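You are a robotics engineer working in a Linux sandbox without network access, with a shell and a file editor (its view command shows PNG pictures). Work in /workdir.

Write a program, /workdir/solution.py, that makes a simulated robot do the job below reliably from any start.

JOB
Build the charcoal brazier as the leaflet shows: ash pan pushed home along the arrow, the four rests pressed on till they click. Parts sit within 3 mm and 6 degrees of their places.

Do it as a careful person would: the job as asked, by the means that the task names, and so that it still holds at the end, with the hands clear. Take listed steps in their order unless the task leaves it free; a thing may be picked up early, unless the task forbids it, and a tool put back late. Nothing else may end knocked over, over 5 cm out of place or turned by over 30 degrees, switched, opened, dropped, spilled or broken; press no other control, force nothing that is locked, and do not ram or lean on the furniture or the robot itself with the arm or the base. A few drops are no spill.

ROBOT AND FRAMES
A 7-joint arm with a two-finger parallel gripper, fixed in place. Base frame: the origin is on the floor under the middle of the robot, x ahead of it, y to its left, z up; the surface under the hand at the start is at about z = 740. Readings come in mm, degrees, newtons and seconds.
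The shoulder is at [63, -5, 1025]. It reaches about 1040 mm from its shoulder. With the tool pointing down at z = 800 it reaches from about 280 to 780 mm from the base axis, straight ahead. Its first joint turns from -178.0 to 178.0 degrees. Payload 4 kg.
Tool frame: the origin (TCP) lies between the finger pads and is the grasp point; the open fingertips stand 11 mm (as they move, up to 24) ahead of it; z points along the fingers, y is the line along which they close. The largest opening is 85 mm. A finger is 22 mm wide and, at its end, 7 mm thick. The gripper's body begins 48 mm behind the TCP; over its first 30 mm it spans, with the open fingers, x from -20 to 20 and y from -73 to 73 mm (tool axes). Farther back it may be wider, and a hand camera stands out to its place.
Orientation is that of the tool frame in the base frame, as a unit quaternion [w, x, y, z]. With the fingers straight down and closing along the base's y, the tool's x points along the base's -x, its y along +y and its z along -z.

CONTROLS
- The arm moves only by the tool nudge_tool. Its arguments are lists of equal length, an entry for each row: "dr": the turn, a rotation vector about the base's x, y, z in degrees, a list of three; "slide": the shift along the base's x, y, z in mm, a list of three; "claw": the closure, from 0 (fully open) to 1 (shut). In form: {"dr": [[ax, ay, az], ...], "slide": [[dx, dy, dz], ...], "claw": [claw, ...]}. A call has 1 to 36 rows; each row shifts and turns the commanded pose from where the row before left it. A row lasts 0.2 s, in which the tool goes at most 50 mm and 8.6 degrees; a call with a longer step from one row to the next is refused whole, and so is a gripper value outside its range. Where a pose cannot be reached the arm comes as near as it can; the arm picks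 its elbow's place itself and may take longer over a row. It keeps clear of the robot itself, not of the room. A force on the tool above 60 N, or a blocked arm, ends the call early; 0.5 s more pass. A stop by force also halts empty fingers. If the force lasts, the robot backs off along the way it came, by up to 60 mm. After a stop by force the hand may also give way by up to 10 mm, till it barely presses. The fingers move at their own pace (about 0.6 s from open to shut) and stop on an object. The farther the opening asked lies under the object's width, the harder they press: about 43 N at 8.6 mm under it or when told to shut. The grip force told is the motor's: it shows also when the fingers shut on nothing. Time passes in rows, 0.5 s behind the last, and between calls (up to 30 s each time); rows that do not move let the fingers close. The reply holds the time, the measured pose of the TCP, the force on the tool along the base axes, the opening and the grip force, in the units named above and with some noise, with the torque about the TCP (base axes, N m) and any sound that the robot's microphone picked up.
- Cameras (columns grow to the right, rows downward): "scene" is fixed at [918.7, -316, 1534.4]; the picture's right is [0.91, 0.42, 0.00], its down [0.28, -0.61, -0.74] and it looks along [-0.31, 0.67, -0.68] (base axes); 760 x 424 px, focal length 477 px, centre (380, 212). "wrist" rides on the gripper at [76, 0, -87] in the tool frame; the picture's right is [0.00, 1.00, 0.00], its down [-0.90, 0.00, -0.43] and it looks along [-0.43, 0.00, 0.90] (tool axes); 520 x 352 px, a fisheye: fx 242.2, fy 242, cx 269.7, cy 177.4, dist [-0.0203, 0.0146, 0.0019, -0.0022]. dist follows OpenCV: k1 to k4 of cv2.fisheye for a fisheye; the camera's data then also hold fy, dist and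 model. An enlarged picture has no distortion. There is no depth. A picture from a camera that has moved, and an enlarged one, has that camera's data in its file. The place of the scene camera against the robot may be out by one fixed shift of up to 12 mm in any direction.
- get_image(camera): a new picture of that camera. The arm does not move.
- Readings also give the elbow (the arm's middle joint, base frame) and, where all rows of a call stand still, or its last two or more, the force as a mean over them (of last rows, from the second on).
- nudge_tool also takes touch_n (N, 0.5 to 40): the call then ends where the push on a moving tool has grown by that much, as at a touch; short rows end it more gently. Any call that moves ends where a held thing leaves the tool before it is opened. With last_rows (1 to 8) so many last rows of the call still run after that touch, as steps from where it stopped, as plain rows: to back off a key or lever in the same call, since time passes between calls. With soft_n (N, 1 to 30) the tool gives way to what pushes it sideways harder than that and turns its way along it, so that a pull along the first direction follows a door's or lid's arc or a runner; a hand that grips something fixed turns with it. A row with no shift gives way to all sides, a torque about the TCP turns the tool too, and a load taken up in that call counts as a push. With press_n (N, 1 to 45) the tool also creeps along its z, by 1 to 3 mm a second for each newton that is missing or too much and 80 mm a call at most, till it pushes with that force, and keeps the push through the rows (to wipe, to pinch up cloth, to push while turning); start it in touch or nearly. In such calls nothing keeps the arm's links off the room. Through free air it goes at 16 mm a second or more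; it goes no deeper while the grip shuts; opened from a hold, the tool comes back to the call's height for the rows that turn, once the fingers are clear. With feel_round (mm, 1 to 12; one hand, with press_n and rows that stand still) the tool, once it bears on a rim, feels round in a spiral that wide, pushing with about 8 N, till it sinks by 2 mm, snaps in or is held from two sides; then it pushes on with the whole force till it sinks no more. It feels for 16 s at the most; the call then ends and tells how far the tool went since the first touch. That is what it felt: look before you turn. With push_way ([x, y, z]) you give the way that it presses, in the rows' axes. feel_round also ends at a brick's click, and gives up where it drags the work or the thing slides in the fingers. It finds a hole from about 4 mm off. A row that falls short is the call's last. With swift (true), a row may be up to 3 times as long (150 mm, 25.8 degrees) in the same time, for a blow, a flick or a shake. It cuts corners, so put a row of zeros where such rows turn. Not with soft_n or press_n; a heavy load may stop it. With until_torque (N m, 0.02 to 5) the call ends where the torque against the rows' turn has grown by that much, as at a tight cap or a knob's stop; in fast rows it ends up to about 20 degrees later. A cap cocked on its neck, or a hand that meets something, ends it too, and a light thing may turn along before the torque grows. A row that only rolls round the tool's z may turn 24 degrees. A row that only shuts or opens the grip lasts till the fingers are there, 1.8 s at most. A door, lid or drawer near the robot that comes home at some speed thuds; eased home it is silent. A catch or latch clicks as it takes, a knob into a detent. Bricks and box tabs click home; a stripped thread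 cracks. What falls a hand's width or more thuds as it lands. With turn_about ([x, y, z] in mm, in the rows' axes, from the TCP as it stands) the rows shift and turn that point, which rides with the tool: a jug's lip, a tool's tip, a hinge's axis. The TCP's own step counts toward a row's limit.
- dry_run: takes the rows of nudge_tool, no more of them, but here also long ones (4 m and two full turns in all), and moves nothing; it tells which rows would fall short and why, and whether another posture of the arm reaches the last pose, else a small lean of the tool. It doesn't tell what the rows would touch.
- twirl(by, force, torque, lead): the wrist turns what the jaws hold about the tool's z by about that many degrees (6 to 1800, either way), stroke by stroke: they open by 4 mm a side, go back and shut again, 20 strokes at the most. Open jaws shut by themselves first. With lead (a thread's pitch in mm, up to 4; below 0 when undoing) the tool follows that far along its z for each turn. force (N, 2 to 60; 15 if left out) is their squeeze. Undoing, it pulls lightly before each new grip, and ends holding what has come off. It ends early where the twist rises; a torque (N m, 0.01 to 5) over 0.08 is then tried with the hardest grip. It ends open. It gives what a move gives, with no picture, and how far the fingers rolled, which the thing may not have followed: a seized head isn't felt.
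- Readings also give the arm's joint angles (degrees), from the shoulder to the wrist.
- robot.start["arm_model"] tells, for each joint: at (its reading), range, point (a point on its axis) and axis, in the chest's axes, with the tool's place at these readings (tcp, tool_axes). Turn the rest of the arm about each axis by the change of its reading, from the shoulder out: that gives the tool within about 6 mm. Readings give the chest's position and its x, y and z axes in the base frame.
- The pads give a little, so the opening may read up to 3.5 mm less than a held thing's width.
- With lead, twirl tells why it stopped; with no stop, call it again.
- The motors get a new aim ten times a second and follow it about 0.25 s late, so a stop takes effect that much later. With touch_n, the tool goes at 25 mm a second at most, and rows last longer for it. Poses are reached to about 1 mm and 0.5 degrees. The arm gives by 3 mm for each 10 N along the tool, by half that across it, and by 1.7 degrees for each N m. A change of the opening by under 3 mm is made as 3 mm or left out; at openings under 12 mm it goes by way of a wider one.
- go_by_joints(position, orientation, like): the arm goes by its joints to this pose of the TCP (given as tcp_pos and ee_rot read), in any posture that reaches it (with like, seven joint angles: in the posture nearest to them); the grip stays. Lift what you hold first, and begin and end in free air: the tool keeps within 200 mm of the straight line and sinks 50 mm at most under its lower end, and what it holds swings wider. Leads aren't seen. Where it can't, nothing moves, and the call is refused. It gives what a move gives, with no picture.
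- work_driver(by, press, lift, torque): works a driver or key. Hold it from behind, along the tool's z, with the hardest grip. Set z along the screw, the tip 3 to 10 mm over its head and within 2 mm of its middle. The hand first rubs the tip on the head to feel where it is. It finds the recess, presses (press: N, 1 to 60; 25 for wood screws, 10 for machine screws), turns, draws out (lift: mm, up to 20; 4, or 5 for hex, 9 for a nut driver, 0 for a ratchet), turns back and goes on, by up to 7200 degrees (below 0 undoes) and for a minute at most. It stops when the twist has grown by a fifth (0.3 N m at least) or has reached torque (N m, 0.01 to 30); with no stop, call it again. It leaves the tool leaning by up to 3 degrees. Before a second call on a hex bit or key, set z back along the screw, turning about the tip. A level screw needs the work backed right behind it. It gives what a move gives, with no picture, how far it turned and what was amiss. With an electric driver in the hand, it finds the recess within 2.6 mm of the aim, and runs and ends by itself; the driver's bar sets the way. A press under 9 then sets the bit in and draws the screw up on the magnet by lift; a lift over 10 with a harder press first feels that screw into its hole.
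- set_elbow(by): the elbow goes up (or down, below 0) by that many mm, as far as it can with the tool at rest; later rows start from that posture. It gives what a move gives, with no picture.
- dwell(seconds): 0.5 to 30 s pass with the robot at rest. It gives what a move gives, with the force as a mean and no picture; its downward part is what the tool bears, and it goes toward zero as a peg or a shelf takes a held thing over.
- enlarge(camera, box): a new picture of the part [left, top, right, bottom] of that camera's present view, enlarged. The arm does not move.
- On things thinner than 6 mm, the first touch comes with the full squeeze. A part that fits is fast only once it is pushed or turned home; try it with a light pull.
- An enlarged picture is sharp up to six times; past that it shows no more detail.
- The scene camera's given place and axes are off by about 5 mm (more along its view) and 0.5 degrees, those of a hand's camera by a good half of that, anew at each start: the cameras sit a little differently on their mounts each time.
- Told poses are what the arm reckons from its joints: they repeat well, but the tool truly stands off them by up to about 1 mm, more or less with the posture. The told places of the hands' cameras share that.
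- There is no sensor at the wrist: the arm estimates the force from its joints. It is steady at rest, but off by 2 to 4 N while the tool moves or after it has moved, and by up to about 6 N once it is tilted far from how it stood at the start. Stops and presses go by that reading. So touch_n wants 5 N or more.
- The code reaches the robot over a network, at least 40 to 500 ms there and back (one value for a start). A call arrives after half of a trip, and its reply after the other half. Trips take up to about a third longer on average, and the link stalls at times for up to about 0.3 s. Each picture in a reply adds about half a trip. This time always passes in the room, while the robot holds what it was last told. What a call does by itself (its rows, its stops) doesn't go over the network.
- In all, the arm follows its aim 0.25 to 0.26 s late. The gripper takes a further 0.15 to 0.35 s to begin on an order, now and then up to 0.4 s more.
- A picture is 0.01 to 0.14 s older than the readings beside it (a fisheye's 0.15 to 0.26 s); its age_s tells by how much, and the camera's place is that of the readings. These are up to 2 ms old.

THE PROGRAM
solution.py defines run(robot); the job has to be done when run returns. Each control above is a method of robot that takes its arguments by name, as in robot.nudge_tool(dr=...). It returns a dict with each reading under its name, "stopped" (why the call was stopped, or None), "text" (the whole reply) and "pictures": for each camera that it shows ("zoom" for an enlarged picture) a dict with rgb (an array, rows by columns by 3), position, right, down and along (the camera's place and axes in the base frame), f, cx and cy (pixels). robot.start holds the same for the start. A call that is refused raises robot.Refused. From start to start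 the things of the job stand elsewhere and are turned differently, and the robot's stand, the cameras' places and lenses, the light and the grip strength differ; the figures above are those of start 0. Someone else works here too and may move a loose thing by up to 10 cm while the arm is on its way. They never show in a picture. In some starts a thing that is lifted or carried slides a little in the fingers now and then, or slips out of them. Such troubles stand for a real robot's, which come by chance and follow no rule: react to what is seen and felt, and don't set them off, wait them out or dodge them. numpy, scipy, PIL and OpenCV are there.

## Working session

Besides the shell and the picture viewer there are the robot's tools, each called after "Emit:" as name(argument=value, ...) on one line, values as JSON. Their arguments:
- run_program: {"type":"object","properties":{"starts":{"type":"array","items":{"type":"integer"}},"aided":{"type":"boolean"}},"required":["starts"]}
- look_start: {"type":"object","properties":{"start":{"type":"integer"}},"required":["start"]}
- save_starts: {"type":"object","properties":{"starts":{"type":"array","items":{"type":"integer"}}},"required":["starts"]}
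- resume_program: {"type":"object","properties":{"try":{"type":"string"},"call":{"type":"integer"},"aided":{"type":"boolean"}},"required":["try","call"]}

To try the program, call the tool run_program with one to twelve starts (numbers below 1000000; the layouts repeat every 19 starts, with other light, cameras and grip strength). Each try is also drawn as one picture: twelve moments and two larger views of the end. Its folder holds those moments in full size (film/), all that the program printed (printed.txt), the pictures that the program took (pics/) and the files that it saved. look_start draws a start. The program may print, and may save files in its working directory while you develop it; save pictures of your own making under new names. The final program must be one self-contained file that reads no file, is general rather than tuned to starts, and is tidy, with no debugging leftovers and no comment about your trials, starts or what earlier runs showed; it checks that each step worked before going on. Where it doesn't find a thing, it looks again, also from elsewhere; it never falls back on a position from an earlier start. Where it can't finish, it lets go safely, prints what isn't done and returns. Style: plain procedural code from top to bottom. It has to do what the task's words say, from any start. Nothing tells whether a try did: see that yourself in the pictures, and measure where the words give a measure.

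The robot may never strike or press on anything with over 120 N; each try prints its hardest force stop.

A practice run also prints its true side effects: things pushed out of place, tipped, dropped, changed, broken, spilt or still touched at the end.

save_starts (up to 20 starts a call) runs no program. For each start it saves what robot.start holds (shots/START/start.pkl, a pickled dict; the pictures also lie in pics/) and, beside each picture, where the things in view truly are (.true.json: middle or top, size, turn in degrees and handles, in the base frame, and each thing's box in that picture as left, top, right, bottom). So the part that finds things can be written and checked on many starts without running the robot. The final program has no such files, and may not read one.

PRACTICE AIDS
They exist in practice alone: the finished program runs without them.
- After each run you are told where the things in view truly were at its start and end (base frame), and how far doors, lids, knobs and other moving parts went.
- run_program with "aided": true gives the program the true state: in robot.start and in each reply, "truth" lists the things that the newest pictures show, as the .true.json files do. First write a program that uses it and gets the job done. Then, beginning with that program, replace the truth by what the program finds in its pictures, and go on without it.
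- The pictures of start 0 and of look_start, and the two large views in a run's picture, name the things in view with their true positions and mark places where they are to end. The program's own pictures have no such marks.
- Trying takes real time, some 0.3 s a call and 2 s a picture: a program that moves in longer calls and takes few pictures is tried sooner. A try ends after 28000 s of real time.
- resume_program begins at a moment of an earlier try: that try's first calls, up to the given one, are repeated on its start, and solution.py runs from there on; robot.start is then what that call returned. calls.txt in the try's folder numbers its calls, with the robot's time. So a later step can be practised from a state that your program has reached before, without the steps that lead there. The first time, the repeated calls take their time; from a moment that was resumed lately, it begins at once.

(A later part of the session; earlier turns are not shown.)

View /workdir/runs/002_start0/pics/002_zoom.png

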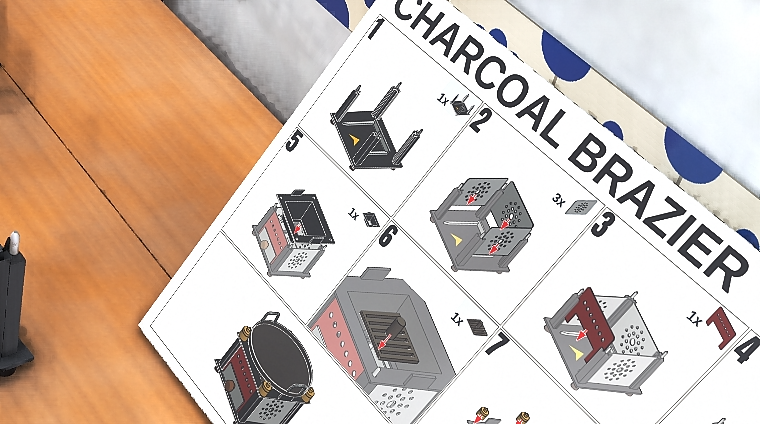

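View /workdir/runs/002_start0/pics/003_zoom.png

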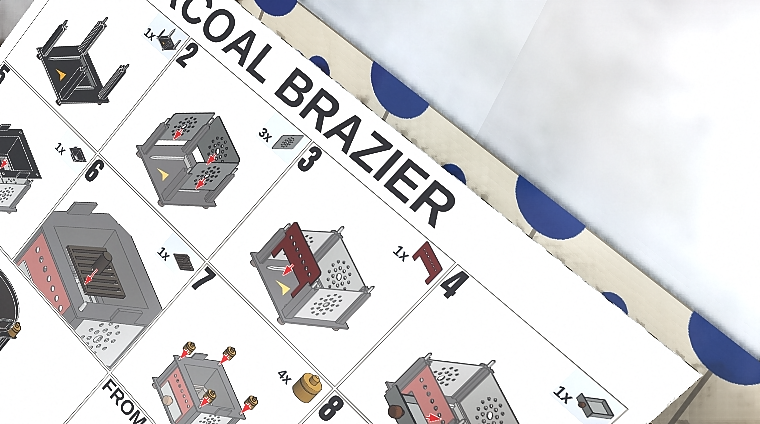

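View /workdir/runs/002_start0/pics/004_zoom.png

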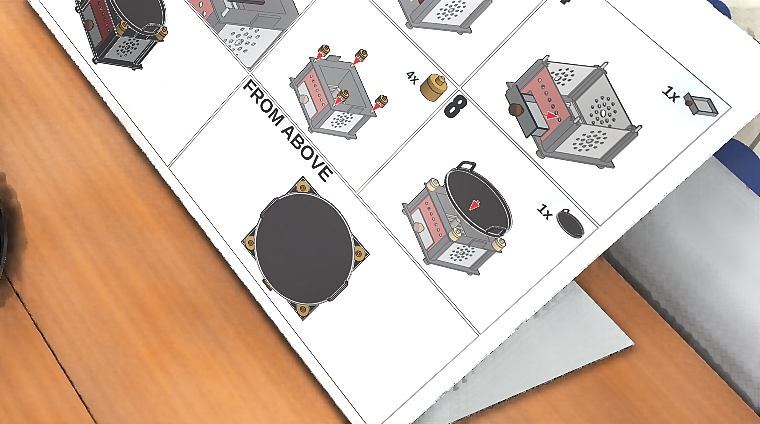

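View /workdir/runs/002_start0/pics/005_zoom.png

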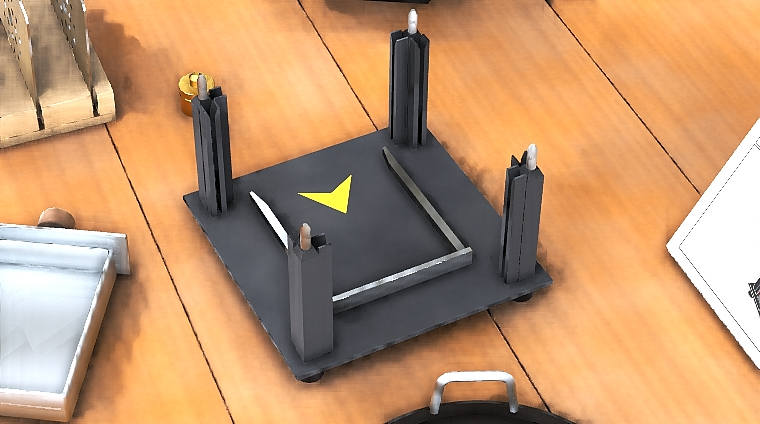

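View /workdir/runs/002_start0/pics/006_zoom.png

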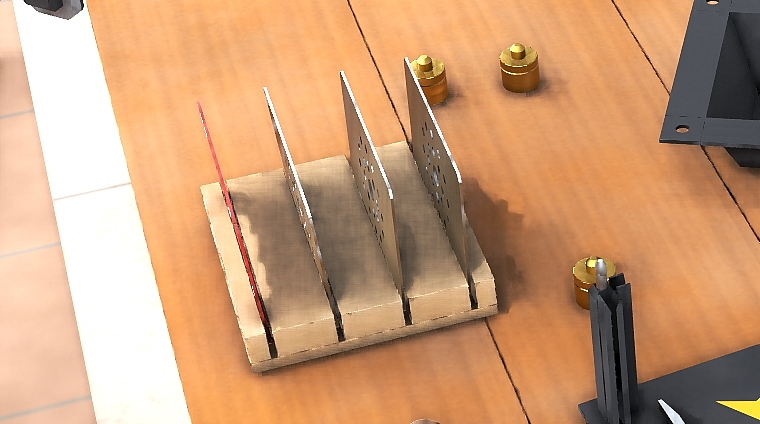

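View /workdir/runs/002_start0/film.png

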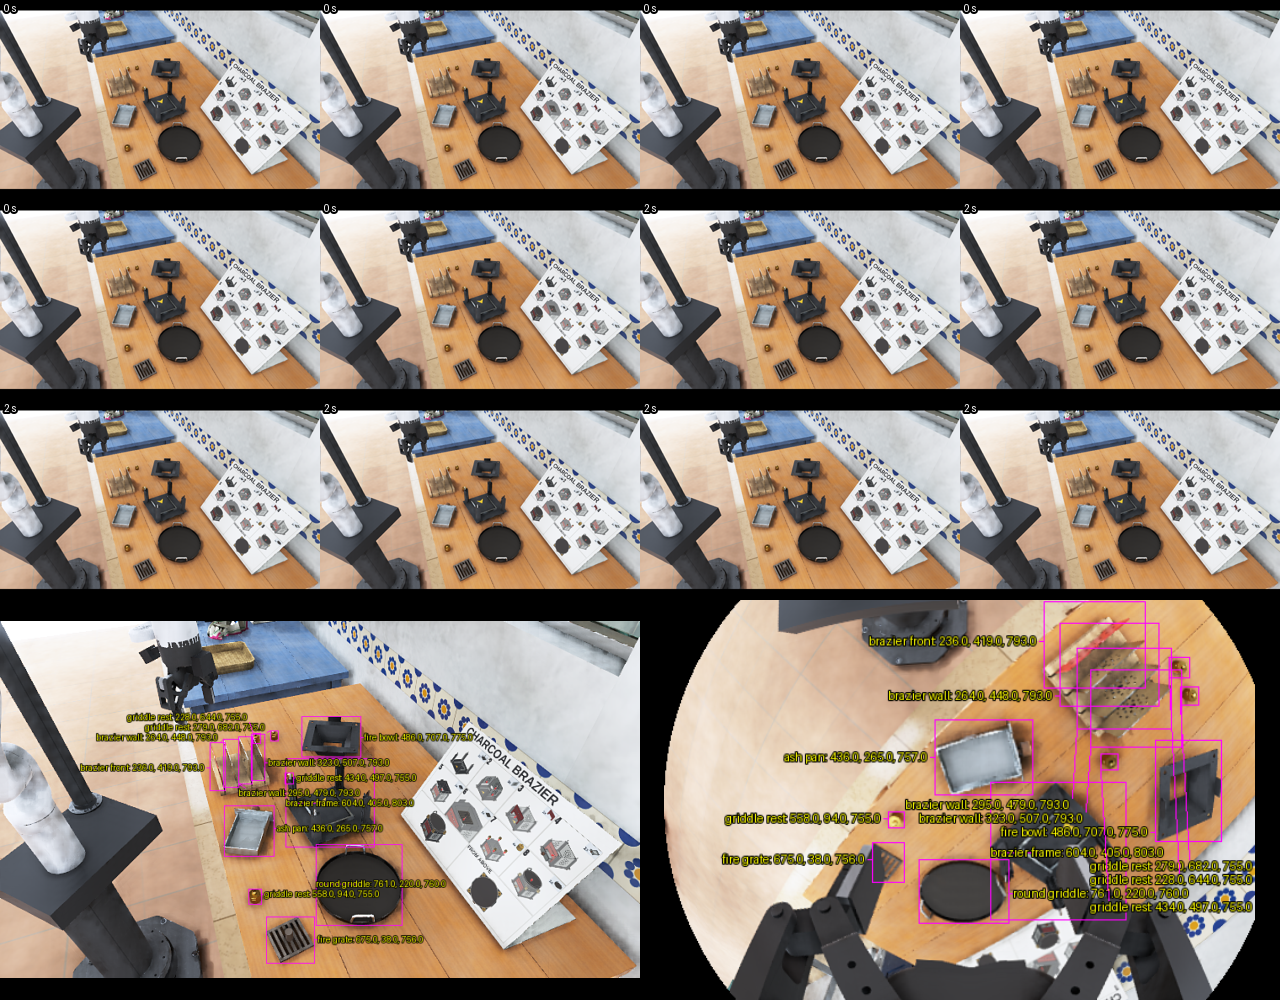

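```bash
cd /workdir; python3 -c "
import cv2,numpy as np
ims=[cv2.imread(f'runs/002_start0/pics/{i:03d}_zoom.png') for i in (7,8,9,10,11,1)]
cv2.imwrite('pics/a.png',np.vstack([np.hstack(ims[i:i+2]) for i in (0,2,4)]))
import pickle
ims=[cv2.cvtColor(pickle.load(open(f'shots/{i}/start.pkl','rb'))['pictures']['scene']['rgb'],cv2.COLOR_RGB2BGR) for i in range(19)]
ims.append(ims[0]*0)
cv2.imwrite('pics/b.png',np.vstack([np.hstack(ims[i:i+2]) for i in (1,3,5)]))
cv2.imwrite('pics/c.png',np.vstack([np.hstack(ims[i:i+2]) for i in (7,9,11)]))
cv2.imwrite('pics/d.png',np.vstack([np.hstack(ims[i:i+2]) for i in (13,15,17)]))
import json
for i in range(19):
    s=pickle.load(open(f'shots/{i}/start.pkl','rb'))
    p=s['pictures']['scene']
    print(i,s['tcp_pos'],s['ee_rot'],s['chest position'],s['joint angles'],p['position'],p['along'],p['f'],p['rgb'].shape,s['pictures']['wrist']['f'],s['pictures']['wrist']['position'])
    t=json.load(open(f'shots/{i}/pics/000_scene.true.json'))['things']
    print('   ',' | '.join('%s %d,%d,%d y%d'%(x['name'].split()[-1],*x['centre'],x['yaw']) for x in t))
    print('   ',{x['name'].split()[-1]:x['size'] for x in t})
"

```

```text
0 [382.0, 238.0, 1115.1] [0.0, 0.0, 1.0, 0.0] [0.1, 0.1, 1024.7] [29.4, 12.2, -8.9, 80.1, 1.9, 87.8, 141.8] [ 918.7 -316.  1534.4] [-0.3061  0.6704 -0.6759] 477.2 (424, 760, 3) 242.2 [ 306.4  236.9 1201.6]
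    frame 604,405,803 y-129 | front 236,419,793 y-45 | wall 264,448,793 y-45 | wall 295,479,793 y-45 | wall 323,507,793 y-45 | pan 436,265,757 y-163 | bowl 486,707,775 y108 | grate 675,38,756 y53 | griddle 761,220,760 y-64 | rest 279,682,755 y168 | rest 228,644,755 y-14 | rest 434,497,755 y-117 | rest 558,94,755 y9
    {'frame': [180.0, 180.0, 126.0], 'front': [136.0, 2.0, 90.0], 'wall': [136.0, 2.0, 90.0], 'pan': [106.0, 153.0, 35.0], 'bowl': [176.0, 176.0, 70.0], 'grate': [76.0, 76.0, 32.0], 'griddle': [202.0, 198.0, 40.0], 'rest': [26.0, 26.0, 31.0]}
1 [435.1, 149.7, 1092.9] [0.0, 0.0, 1.0, 0.0] [-0.1, 0.1, 1024.9] [-21.5, 23.5, -65.1, 82.2, 21.2, 87.6, 137.4] [-125.9  360.7 1788.2] [ 0.4319  0.0739 -0.8989] 376.2 (424, 760, 3) 242.2 [ 359.3  151.1 1179.3]
    frame 500,496,803 y46 | front 165,419,793 y-45 | wall 193,448,793 y-45 | wall 224,479,793 y-45 | wall 252,507,793 y-45 | pan 574,278,757 y-27 | bowl 443,768,775 y-105 | grate 363,348,756 y12 | griddle 782,129,760 y-65 | rest 44,633,755 y-123 | rest 201,736,755 y22 | rest 336,570,755 y-48 | rest 558,78,755 y-67
    {'frame': [180.0, 180.0, 126.0], 'front': [136.0, 2.0, 90.0], 'wall': [136.0, 2.0, 90.0], 'pan': [106.0, 153.0, 35.0], 'bowl': [176.0, 176.0, 70.0], 'grate': [76.0, 76.0, 32.0], 'griddle': [202.0, 198.0, 40.0], 'rest': [26.0, 26.0, 31.0]}
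2 [281.8, 363.4, 1089.0] [0.0, 0.0, 1.0, 0.0] [-0.1, -0.0, 1024.7] [58.3, 15.6, -0.2, 80.2, 0.1, 84.3, 121.5] [ 687.8 -517.3 1403.4] [-0.1654  0.7585 -0.6303] 437.9 (424, 760, 3) 242.2 [ 205.6  365.4 1175.4]
    frame 573,303,803 y22 | front 200,313,793 y-45 | wall 228,342,793 y-45 | wall 259,373,793 y-45 | wall 287,401,793 y-45 | pan 436,161,757 y53 | bowl 446,548,775 y119 | grate 680,-112,756 y18 | griddle 750,106,760 y51 | rest 295,465,755 y132 | rest 157,429,755 y122 | rest 242,569,755 y-110 | rest 495,52,755 y-125
    {'frame': [180.0, 180.0, 126.0], 'front': [136.0, 2.0, 90.0], 'wall': [136.0, 2.0, 90.0], 'pan': [106.0, 153.0, 35.0], 'bowl': [176.0, 176.0, 70.0], 'grate': [76.0, 76.0, 32.0], 'griddle': [202.0, 198.0, 40.0], 'rest': [26.0, 26.0, 31.0]}
3 [379.2, 275.4, 1026.3] [0.001, -0.001, 1.0, 0.0] [0.0, 0.1, 1024.9] [32.1, 17.3, -11.5, 90.0, 3.6, 73.0, 135.9] [-593.1  652.7 2227.1] [ 0.5893 -0.122  -0.7986] 582.5 (424, 760, 3) 242.2 [ 304.4  274.7 1112.7]
    frame 542,452,803 y-62 | front 200,455,793 y-45 | wall 229,483,793 y-45 | wall 259,514,793 y-45 | wall 288,542,793 y-45 | pan 372,307,757 y-104 | bowl 470,704,775 y47 | grate 575,121,756 y54 | griddle 744,255,760 y-152 | rest 358,564,755 y38 | rest 86,639,755 y154 | rest 309,424,755 y78 | rest 788,74,755 y-135
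    {'frame': [180.0, 180.0, 126.0], 'front': [136.0, 2.0, 90.0], 'wall': [136.0, 2.0, 90.0], 'pan': [106.0, 153.0, 35.0], 'bowl': [176.0, 176.0, 70.0], 'grate': [76.0, 76.0, 32.0], 'griddle': [202.0, 198.0, 40.0], 'rest': [26.0, 26.0, 31.0]}
4 [263.6, 376.3, 1046.2] [0.0, 0.0, 1.0, 0.0] [0.0, -0.1, 1024.8] [60.0, 16.9, -1.9, 86.3, 0.6, 76.8, 118.0] [ 742.4 -201.9 1751.5] [-0.1771  0.4752 -0.8619] 430.6 (424, 760, 3) 242.2 [ 188.7  376.7 1132.7]
    frame 540,381,803 y49 | front 200,384,793 y-45 | wall 228,412,793 y-45 | wall 259,443,793 y-45 | wall 287,472,793 y-45 | pan 427,224,757 y137 | bowl 469,655,775 y-115 | grate 547,86,756 y-1 | griddle 776,133,760 y-137 | rest 362,302,755 y-127 | rest 131,476,755 y-144 | rest 71,662,755 y82 | rest 716,-37,755 y88
    {'frame': [180.0, 180.0, 126.0], 'front': [136.0, 2.0, 90.0], 'wall': [136.0, 2.0, 90.0], 'pan': [106.0, 153.0, 35.0], 'bowl': [176.0, 176.0, 70.0], 'grate': [76.0, 76.0, 32.0], 'griddle': [202.0, 198.0, 40.0], 'rest': [26.0, 26.0, 31.0]}
5 [420.7, -185.6, 1072.3] [0.001, 0.001, 1.0, 0.001] [0.0, 0.3, 1024.7] [-2.8, 13.9, 32.3, 87.4, -7.6, 80.9, -144.7] [ -76.1  805.9 1869.2] [ 0.4458 -0.495  -0.7458] 582.5 (424, 760, 3) 242.2 [ 343.3 -184.7 1158.6]
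    frame 665,15,803 y-101 | front 413,280,793 y-90 | wall 453,280,793 y-90 | wall 497,280,793 y-90 | wall 537,280,793 y-90 | pan 459,-98,757 y-15 | bowl 839,336,775 y-178 | grate 469,-302,756 y-87 | griddle 650,-367,760 y-169 | rest 427,446,755 y102 | rest 495,474,755 y152 | rest 633,197,755 y-49 | rest 408,-434,755 y88
    {'frame': [180.0, 180.0, 126.0], 'front': [136.0, 2.0, 90.0], 'wall': [136.0, 2.0, 90.0], 'pan': [106.0, 153.0, 35.0], 'bowl': [176.0, 176.0, 70.0], 'grate': [76.0, 76.0, 32.0], 'griddle': [202.0, 198.0, 40.0], 'rest': [26.0, 26.0, 31.0]}
6 [475.0, 23.5, 1096.0] [0.001, 0.0, 1.0, 0.0] [-0.1, -0.2, 1024.7] [-42.2, 33.5, -81.5, 79.4, 33.2, 94.1, 145.1] [-107.5  547.2 1680.9] [ 0.5287 -0.1666 -0.8323] 454.2 (424, 760, 3) 242.2 [ 397.4   24.2 1182.5]
    frame 582,363,803 y-49 | front 200,384,793 y-45 | wall 229,412,793 y-45 | wall 259,443,793 y-45 | wall 288,472,793 y-45 | pan 457,216,757 y32 | bowl 451,627,775 y135 | grate 655,-41,756 y178 | griddle 756,154,760 y-22 | rest 438,404,755 y-111 | rest 307,772,755 y-74 | rest 145,578,755 y147 | rest 565,95,755 y-79
    {'frame': [180.0, 180.0, 126.0], 'front': [136.0, 2.0, 90.0], 'wall': [136.0, 2.0, 90.0], 'pan': [106.0, 153.0, 35.0], 'bowl': [176.0, 176.0, 70.0], 'grate': [76.0, 76.0, 32.0], 'griddle': [202.0, 198.0, 40.0], 'rest': [26.0, 26.0, 31.0]}
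7 [426.6, 286.7, 1005.7] [0.0, 0.0, 1.0, 0.0] [0.0, 0.0, 1024.7] [27.4, 24.3, -15.8, 84.1, 6.7, 72.5, 136.1] [ 813.2 -684.2 1393.4] [-0.1905  0.7765 -0.6006] 452.3 (424, 760, 3) 242.2 [ 348.4  286.2 1092. ]
    frame 507,187,803 y131 | front 271,243,793 y-45 | wall 299,271,793 y-45 | wall 330,302,793 y-45 | wall 358,330,793 y-45 | pan 660,42,757 y-46 | bowl 547,457,775 y-44 | grate 773,-245,756 y50 | griddle 869,-96,760 y-52 | rest 395,479,755 y-150 | rest 361,398,755 y54 | rest 307,472,755 y-26 | rest 689,-63,755 y59
    {'frame': [180.0, 180.0, 126.0], 'front': [136.0, 2.0, 90.0], 'wall': [136.0, 2.0, 90.0], 'pan': [106.0, 153.0, 35.0], 'bowl': [176.0, 176.0, 70.0], 'grate': [76.0, 76.0, 32.0], 'griddle': [202.0, 198.0, 40.0], 'rest': [26.0, 26.0, 31.0]}
8 [319.5, 331.0, 1100.4] [0.0, 0.0, 1.0, 0.0] [-0.0, 0.1, 1024.8] [54.6, 14.6, 3.9, 79.4, -1.0, 86.0, 129.3] [-334.7  381.2 1497.1] [ 0.7361 -0.0851 -0.6715] 504.0 (424, 760, 3) 242.2 [ 243.3  332.7 1187.1]
    frame 514,303,803 y-40 | front 200,313,793 y-45 | wall 228,342,793 y-45 | wall 259,373,793 y-45 | wall 287,401,793 y-45 | pan 545,66,757 y-42 | bowl 378,576,775 y38 | grate 606,-47,756 y-61 | griddle 801,14,760 y145 | rest 450,463,755 y-36 | rest 418,176,755 y-67 | rest 113,537,755 y126 | rest 647,-150,755 y141
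    {'frame': [180.0, 180.0, 126.0], 'front': [136.0, 2.0, 90.0], 'wall': [136.0, 2.0, 90.0], 'pan': [106.0, 153.0, 35.0], 'bowl': [176.0, 176.0, 70.0], 'grate': [76.0, 76.0, 32.0], 'griddle': [202.0, 198.0, 40.0], 'rest': [26.0, 26.0, 31.0]}
9 [362.9, -282.4, 1110.5] [0.0, 0.0, 1.0, 0.0] [0.1, 0.1, 1024.8] [-29.5, 13.8, 18.4, 79.2, -4.3, 87.7, -132.4] [ 126.9  447.5 1623.1] [ 0.4299 -0.4622 -0.7756] 479.6 (424, 760, 3) 242.2 [ 285.7 -283.7 1197. ]
    frame 610,-64,803 y-79 | front 363,180,793 y-90 | wall 403,180,793 y-90 | wall 447,180,793 y-90 | wall 487,180,793 y-90 | pan 408,-121,757 y92 | bowl 716,150,775 y3 | grate 472,-247,756 y-89 | griddle 579,-414,760 y173 | rest 604,335,755 y-41 | rest 570,143,755 y32 | rest 504,349,755 y-125 | rest 412,-514,755 y155
    {'frame': [180.0, 180.0, 126.0], 'front': [136.0, 2.0, 90.0], 'wall': [136.0, 2.0, 90.0], 'pan': [106.0, 153.0, 35.0], 'bowl': [176.0, 176.0, 70.0], 'grate': [76.0, 76.0, 32.0], 'griddle': [202.0, 198.0, 40.0], 'rest': [26.0, 26.0, 31.0]}
10 [332.7, 317.3, 1074.0] [0.0, 0.0, 1.0, 0.0] [-0.1, 0.1, 1024.9] [48.9, 14.8, -0.3, 84.0, 0.1, 81.2, 130.8] [ 596.5 -683.1 1877.5] [-0.0357  0.6891 -0.7238] 582.5 (424, 760, 3) 242.2 [ 255.9  319.  1160.7]
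    frame 404,259,803 y-144 | front 200,384,793 y-45 | wall 228,412,793 y-45 | wall 259,443,793 y-45 | wall 287,472,793 y-45 | pan 631,339,757 y-97 | bowl 477,549,775 y-156 | grate 553,42,756 y-43 | griddle 788,105,760 y4 | rest 192,575,755 y50 | rest 322,704,755 y-150 | rest 87,497,755 y-174 | rest 601,166,755 y-167
    {'frame': [180.0, 180.0, 126.0], 'front': [136.0, 2.0, 90.0], 'wall': [136.0, 2.0, 90.0], 'pan': [106.0, 153.0, 35.0], 'bowl': [176.0, 176.0, 70.0], 'grate': [76.0, 76.0, 32.0], 'griddle': [202.0, 198.0, 40.0], 'rest': [26.0, 26.0, 31.0]}
11 [304.5, 332.1, 1032.4] [0.0, 0.0, 1.0, 0.0] [0.0, -0.0, 1024.8] [49.7, 15.5, -4.9, 91.0, 1.4, 73.6, 125.1] [ 872.4 -786.7 1888.3] [-0.1398  0.6631 -0.7354] 582.5 (424, 760, 3) 242.2 [ 227.8  330.7 1119. ]
    frame 600,202,803 y133 | front 342,243,793 y-45 | wall 370,271,793 y-45 | wall 401,302,793 y-45 | wall 429,330,793 y-45 | pan 655,-10,757 y-41 | bowl 555,479,775 y-139 | grate 815,155,756 y-54 | griddle 939,-65,760 y92 | rest 299,380,755 y149 | rest 234,326,755 y144 | rest 445,167,755 y72 | rest 758,-188,755 y39
    {'frame': [180.0, 180.0, 126.0], 'front': [136.0, 2.0, 90.0], 'wall': [136.0, 2.0, 90.0], 'pan': [106.0, 153.0, 35.0], 'bowl': [176.0, 176.0, 70.0], 'grate': [76.0, 76.0, 32.0], 'griddle': [202.0, 198.0, 40.0], 'rest': [26.0, 26.0, 31.0]}
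12 [294.8, 360.8, 1105.5] [0.0, 0.0, 1.0, 0.0] [-0.1, 0.0, 1024.8] [58.0, 16.0, 1.8, 76.6, -0.5, 87.4, 123.8] [-387.3  261.  1416.8] [ 0.7795  0.2685 -0.566 ] 582.5 (424, 760, 3) 242.2 [ 218.5  359.6 1192. ]
    frame 431,574,803 y108 | front 94,490,793 y-45 | wall 122,518,793 y-45 | wall 153,549,793 y-45 | wall 181,578,793 y-45 | pan 354,271,757 y138 | bowl 359,862,775 y52 | grate 538,373,756 y-163 | griddle 737,169,760 y-54 | rest 155,675,755 y-79 | rest 246,386,755 y-151 | rest 66,702,755 y31 | rest 546,235,755 y-51
    {'frame': [180.0, 180.0, 126.0], 'front': [136.0, 2.0, 90.0], 'wall': [136.0, 2.0, 90.0], 'pan': [106.0, 153.0, 35.0], 'bowl': [176.0, 176.0, 70.0], 'grate': [76.0, 76.0, 32.0], 'griddle': [202.0, 198.0, 40.0], 'rest': [26.0, 26.0, 31.0]}
13 [505.8, -103.2, 1027.8] [0.0, 0.0, 1.0, 0.001] [-0.0, 0.1, 1024.7] [18.0, 25.6, 48.0, 84.5, -19.2, 78.4, -148.9] [ 244.9 -732.6 1577.8] [ 0.1657  0.6846 -0.7099] 440.8 (424, 760, 3) 242.2 [ 431.3 -103.7 1114.2]
    frame 530,91,803 y-70 | front 263,280,793 y-90 | wall 303,280,793 y-90 | wall 347,280,793 y-90 | wall 387,280,793 y-90 | pan 304,63,757 y-41 | bowl 623,385,775 y-40 | grate 310,-108,756 y113 | griddle 490,-334,760 y18 | rest 260,430,755 y-31 | rest 414,496,755 y19 | rest 465,528,755 y65 | rest 471,-111,755 y174 | leaflet 789,-148,873 y-86
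    {'frame': [180.0, 180.0, 126.0], 'front': [136.0, 2.0, 90.0], 'wall': [136.0, 2.0, 90.0], 'pan': [106.0, 153.0, 35.0], 'bowl': [176.0, 176.0, 70.0], 'grate': [76.0, 76.0, 32.0], 'griddle': [202.0, 198.0, 40.0], 'rest': [26.0, 26.0, 31.0], 'leaflet': [420.0, 193.0, 265.0]}
14 [542.1, 37.0, 1007.4] [0.0, 0.0, 1.0, 0.0] [-0.1, -0.1, 1024.6] [-25.9, 35.0, -53.2, 79.3, 27.9, 79.3, 152.7] [-353.7  327.  1538.6] [ 0.7495  0.1057 -0.6535] 582.5 (424, 760, 3) 242.2 [ 467.7   36.9 1094.1]
    frame 340,335,803 y-133 | front 165,419,793 y-45 | wall 193,448,793 y-45 | wall 224,479,793 y-45 | wall 252,507,793 y-45 | pan 453,166,757 y51 | bowl 568,606,775 y113 | grate 575,331,756 y-157 | griddle 699,125,760 y44 | rest 153,597,755 y-54 | rest 376,662,755 y-57 | rest 134,777,755 y47 | rest 574,-17,755 y-94
    {'frame': [180.0, 180.0, 126.0], 'front': [136.0, 2.0, 90.0], 'wall': [136.0, 2.0, 90.0], 'pan': [106.0, 153.0, 35.0], 'bowl': [176.0, 176.0, 70.0], 'grate': [76.0, 76.0, 32.0], 'griddle': [202.0, 198.0, 40.0], 'rest': [26.0, 26.0, 31.0]}
15 [349.1, 277.6, 1109.0] [0.0, 0.0, 1.0, 0.0] [-0.1, -0.0, 1024.7] [40.6, 12.1, -3.9, 81.2, 0.8, 86.7, 135.5] [-127.8  746.1 1698.4] [ 0.4619 -0.3002 -0.8346] 418.9 (424, 760, 3) 242.2 [ 273.   277.3 1193. ]
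    frame 436,544,803 y-35 | front 129,526,793 y-45 | wall 158,554,793 y-45 | wall 188,585,793 y-45 | wall 217,613,793 y-45 | pan 292,362,757 y-159 | bowl 349,770,775 y129 | grate 594,130,756 y-12 | griddle 621,377,760 y-47 | rest 48,617,755 y-169 | rest 267,518,755 y93 | rest 130,750,755 y-50 | rest 423,283,755 y-161
    {'frame': [180.0, 180.0, 126.0], 'front': [136.0, 2.0, 90.0], 'wall': [136.0, 2.0, 90.0], 'pan': [106.0, 153.0, 35.0], 'bowl': [176.0, 176.0, 70.0], 'grate': [76.0, 76.0, 32.0], 'griddle': [202.0, 198.0, 40.0], 'rest': [26.0, 26.0, 31.0]}
16 [384.5, 253.5, 1113.7] [0.0, 0.0, 1.0, 0.0] [-0.0, -0.0, 1024.8] [33.0, 13.6, -6.5, 78.4, 1.6, 88.0, 140.7] [ 768.1 -461.4 1541. ] [-0.2111  0.7073 -0.6747] 476.4 (424, 760, 3) 242.2 [ 308.3  254.8 1200.4]
    frame 568,410,803 y-46 | front 200,384,793 y-45 | wall 228,412,793 y-45 | wall 259,443,793 y-45 | wall 287,472,793 y-45 | pan 463,228,757 y5 | bowl 462,653,775 y75 | grate 719,242,756 y57 | griddle 825,84,760 y144 | rest 50,569,755 y141 | rest 387,509,755 y88 | rest 155,704,755 y-62 | rest 630,-58,755 y5
    {'frame': [180.0, 180.0, 126.0], 'front': [136.0, 2.0, 90.0], 'wall': [136.0, 2.0, 90.0], 'pan': [106.0, 153.0, 35.0], 'bowl': [176.0, 176.0, 70.0], 'grate': [76.0, 76.0, 32.0], 'griddle': [202.0, 198.0, 40.0], 'rest': [26.0, 26.0, 31.0]}
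17 [457.1, 45.6, 1065.4] [0.0, -0.001, 1.0, 0.0] [-0.1, -0.0, 1024.7] [-36.5, 22.9, -62.5, 87.2, 20.4, 82.3, 153.1] [ 925.9 -369.2 1576.6] [-0.3003  0.6191 -0.7257] 443.5 (424, 760, 3) 242.2 [ 379.9   46.6 1152.2]
    frame 589,366,803 y60 | front 271,313,793 y-45 | wall 299,342,793 y-45 | wall 330,373,793 y-45 | wall 358,401,793 y-45 | pan 477,163,757 y-92 | bowl 447,620,775 y157 | grate 678,208,756 y-29 | griddle 795,10,760 y-127 | rest 432,312,755 y-61 | rest 387,453,755 y130 | rest 194,502,755 y83 | rest 545,50,755 y-80
    {'frame': [180.0, 180.0, 126.0], 'front': [136.0, 2.0, 90.0], 'wall': [136.0, 2.0, 90.0], 'pan': [106.0, 153.0, 35.0], 'bowl': [176.0, 176.0, 70.0], 'grate': [76.0, 76.0, 32.0], 'griddle': [202.0, 198.0, 40.0], 'rest': [26.0, 26.0, 31.0]}
18 [466.4, 155.4, 1021.0] [0.001, 0.0, 1.0, 0.0] [-0.0, 0.1, 1024.9] [-11.6, 25.9, -48.9, 87.4, 19.9, 75.7, 140.6] [ -66.3 -691.1 1450.4] [ 0.5575  0.5477 -0.6239] 462.9 (424, 760, 3) 242.2 [ 389.9  156.7 1107.3]
    frame 542,-44,803 y-90 | front 313,230,793 y-90 | wall 353,230,793 y-90 | wall 397,230,793 y-90 | wall 437,230,793 y-90 | pan 353,-15,757 y9 | bowl 683,253,775 y-96 | grate 351,-362,756 y-166 | griddle 544,-372,760 y-99 | rest 505,514,755 y103 | rest 552,291,755 y70 | rest 430,382,755 y-88 | rest 377,-523,755 y164
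    {'frame': [180.0, 180.0, 126.0], 'front': [136.0, 2.0, 90.0], 'wall': [136.0, 2.0, 90.0], 'pan': [106.0, 153.0, 35.0], 'bowl': [176.0, 176.0, 70.0], 'grate': [76.0, 76.0, 32.0], 'griddle': [202.0, 198.0, 40.0], 'rest': [26.0, 26.0, 31.0]}
```

View /workdir/pics/a.png

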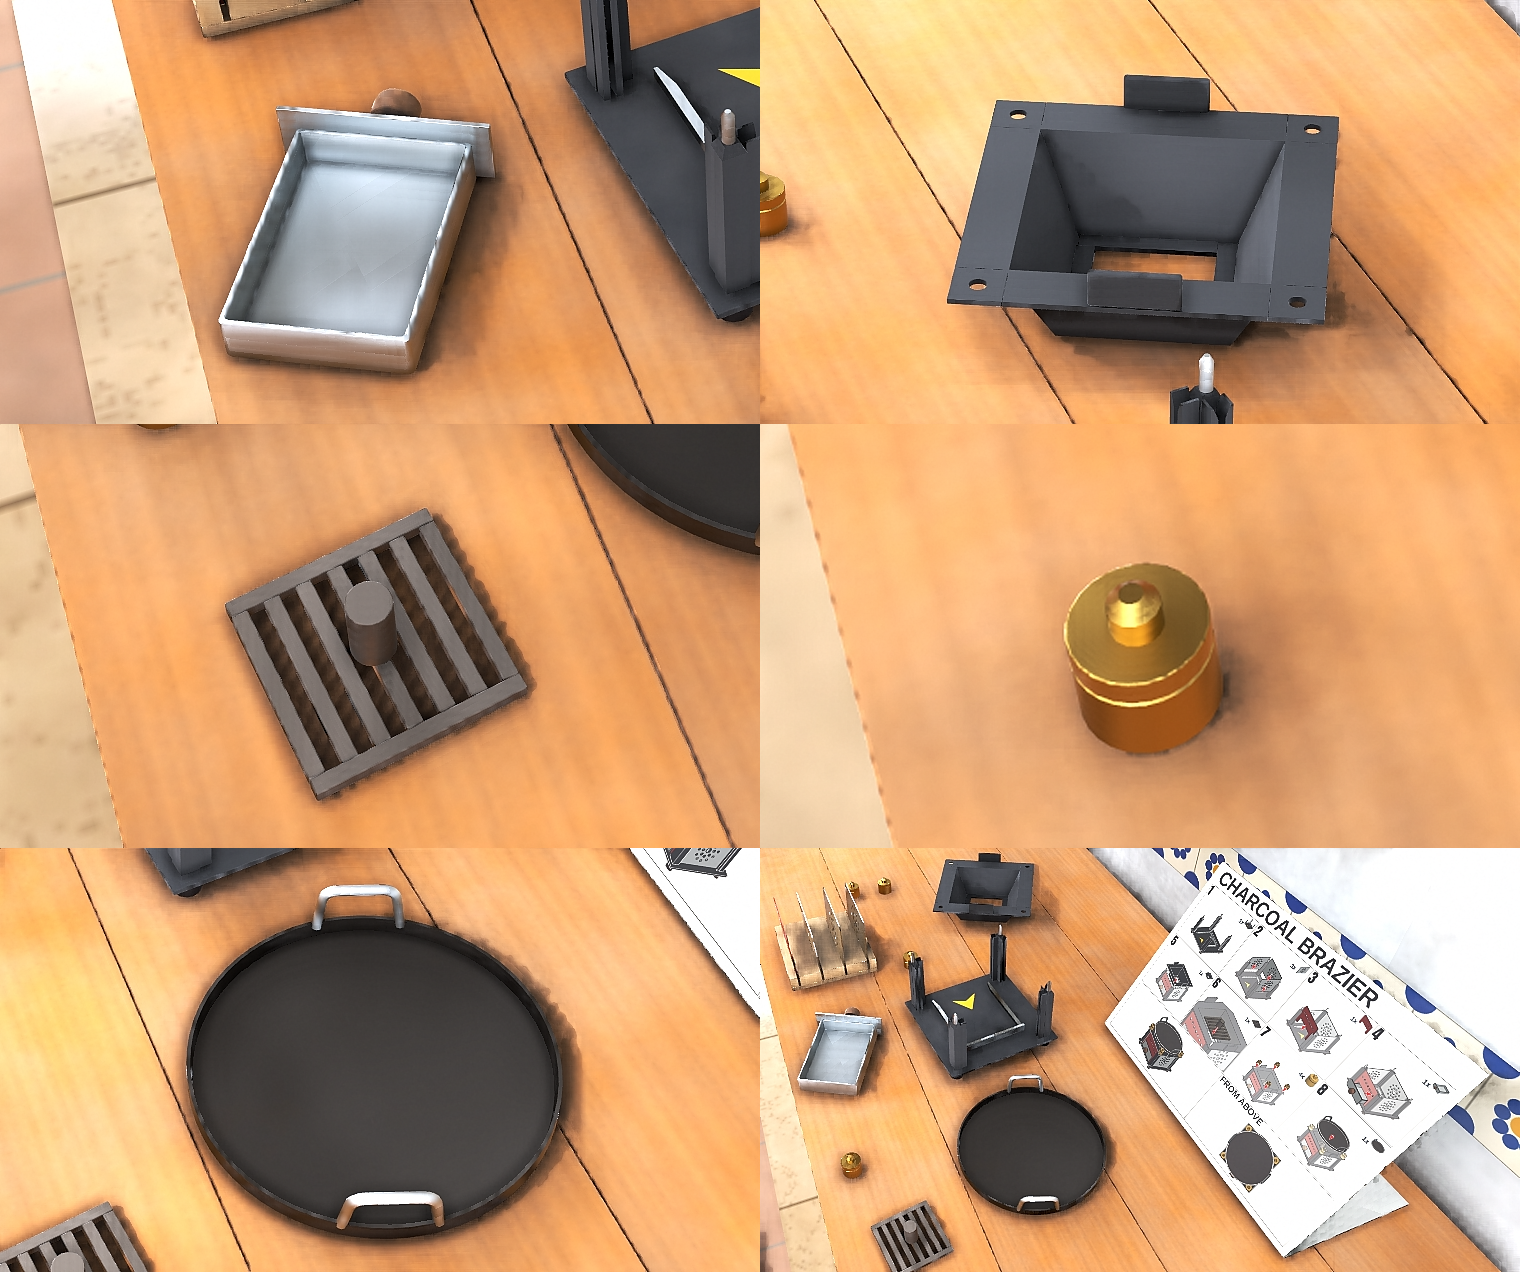

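View /workdir/pics/b.png

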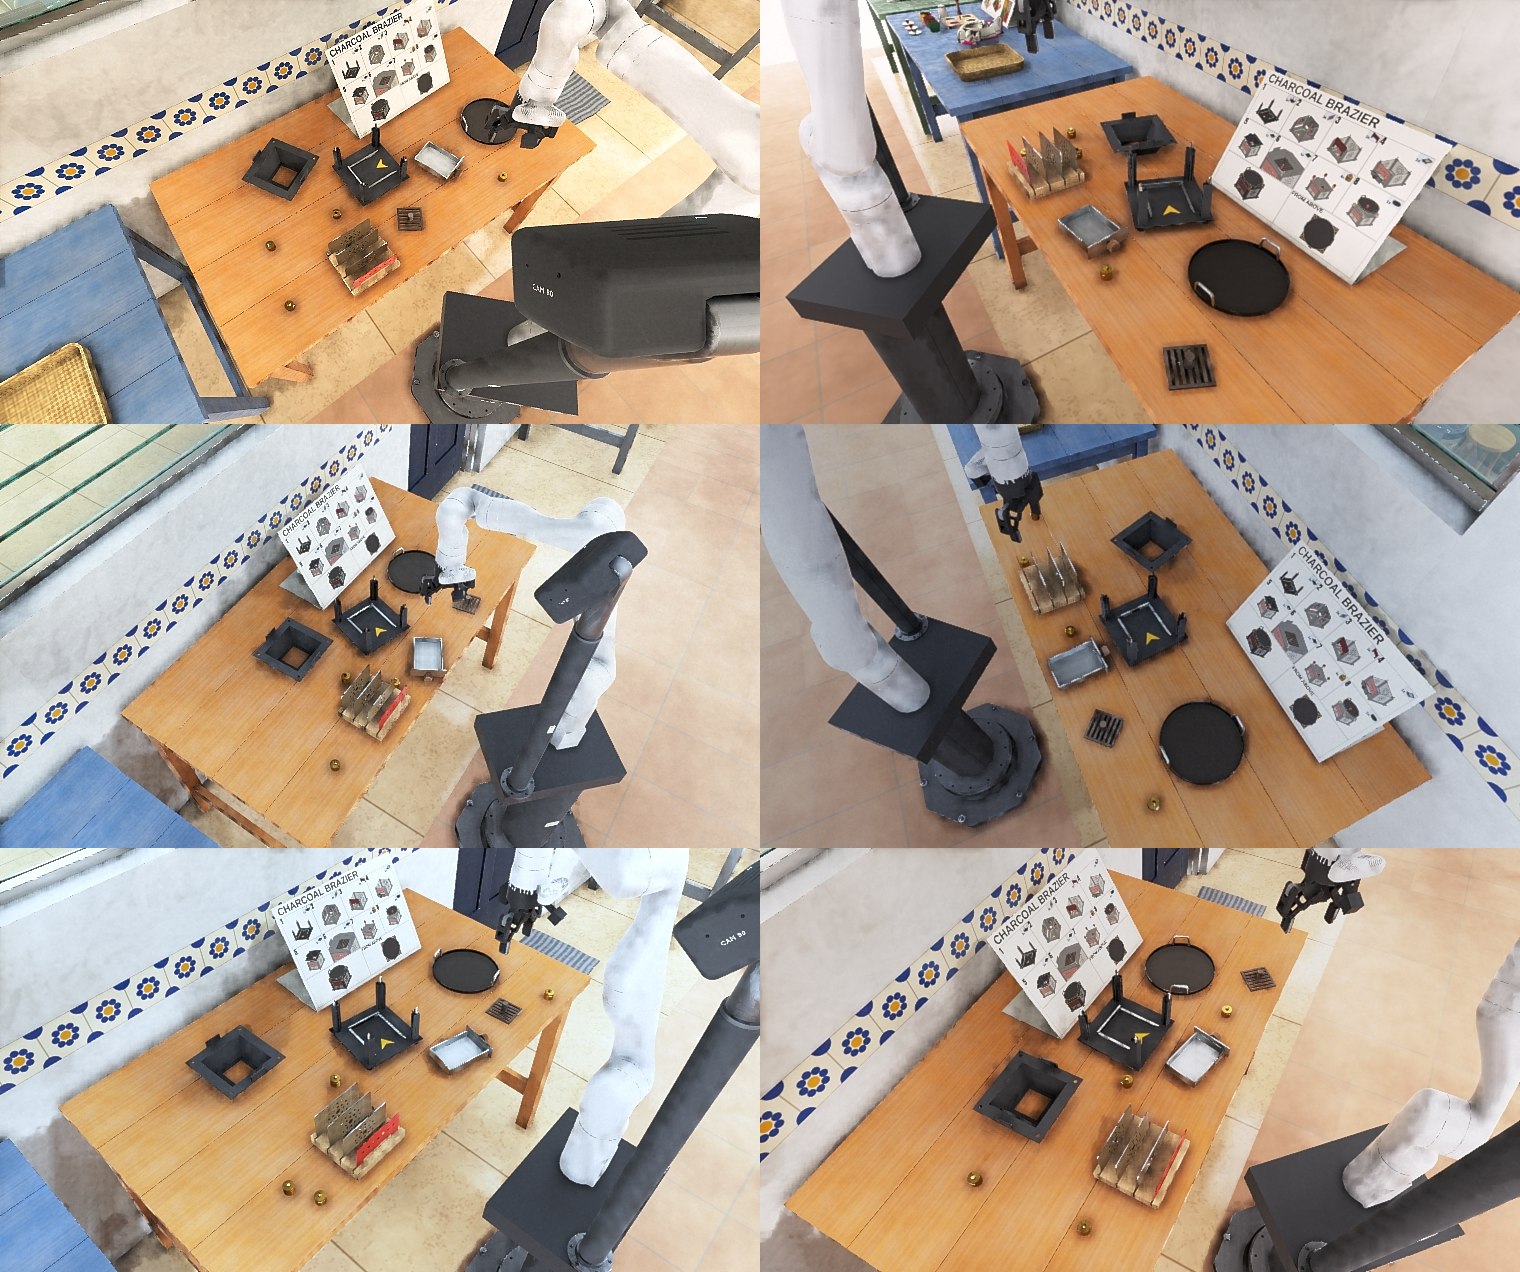

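```bash
cd /workdir; cat > solution.py <<'E'
def run(robot):
    for y in range(70,290,55):
        for x in range(450,700,105):
            r=robot.enlarge(camera='scene',box=[x,y,x+120,y+67])
E
```

```text
(no output)
```

Emit:
run_program(starts=[2])

```text
start 2: the program crashed; ended at 2 s after 3 calls; force stops 0; side effects: none; picture: runs/003_start2/film.png
truly, at the start (base frame, mm): brazier frame middle [573.0, 303.0, 803.0], turned 22.0 degrees; brazier front middle [200.0, 313.0, 793.0], turned -45.0 degrees; brazier wall middle [228.0, 342.0, 793.0], turned -45.0 degrees; brazier wall middle [259.0, 373.0, 793.0], turned -45.0 degrees; brazier wall middle [287.0, 401.0, 793.0], turned -45.0 degrees; ash pan middle [436.0, 161.0, 757.0], turned 53.0 degrees; fire bowl middle [446.0, 548.0, 775.0], turned 119.0 degrees; fire grate middle [680.0, -112.0, 756.0], turned 18.0 degrees; round griddle middle [750.0, 106.0, 760.0], turned 51.0 degrees; griddle rest middle [295.0, 465.0, 755.0], turned 132.0 degrees; griddle rest middle [157.0, 429.0, 755.0], turned 122.0 degrees; griddle rest middle [242.0, 569.0, 755.0], turned -110.0 degrees; griddle rest middle [495.0, 52.0, 755.0], turned -125.0 degrees
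truly, at the end (base frame, mm): brazier frame middle [573.0, 303.0, 803.0], turned 22.0 degrees; brazier front middle [200.0, 313.0, 793.0], turned -45.0 degrees; brazier wall middle [228.0, 342.0, 793.0], turned -45.0 degrees; brazier wall middle [259.0, 373.0, 793.0], turned -45.0 degrees; brazier wall middle [287.0, 401.0, 793.0], turned -45.0 degrees; ash pan middle [436.0, 161.0, 757.0], turned 53.0 degrees; fire bowl middle [446.0, 548.0, 775.0], turned 119.0 degrees; fire grate middle [680.0, -112.0, 756.0], turned 18.0 degrees; round griddle middle [750.0, 106.0, 760.0], turned 51.0 degrees; griddle rest middle [295.0, 465.0, 755.0], turned 132.0 degrees; griddle rest middle [157.0, 429.0, 755.0], turned 122.0 degrees; griddle rest middle [242.0, 569.0, 755.0], turned -110.0 degrees; griddle rest middle [495.0, 52.0, 755.0], turned -125.0 degrees
Traceback (most recent call last):
  File "solution.py", line 4, in run
    r=robot.enlarge(camera='scene',box=[x,y,x+120,y+67])
Refused: 780 is not a number from 0 to 760
```

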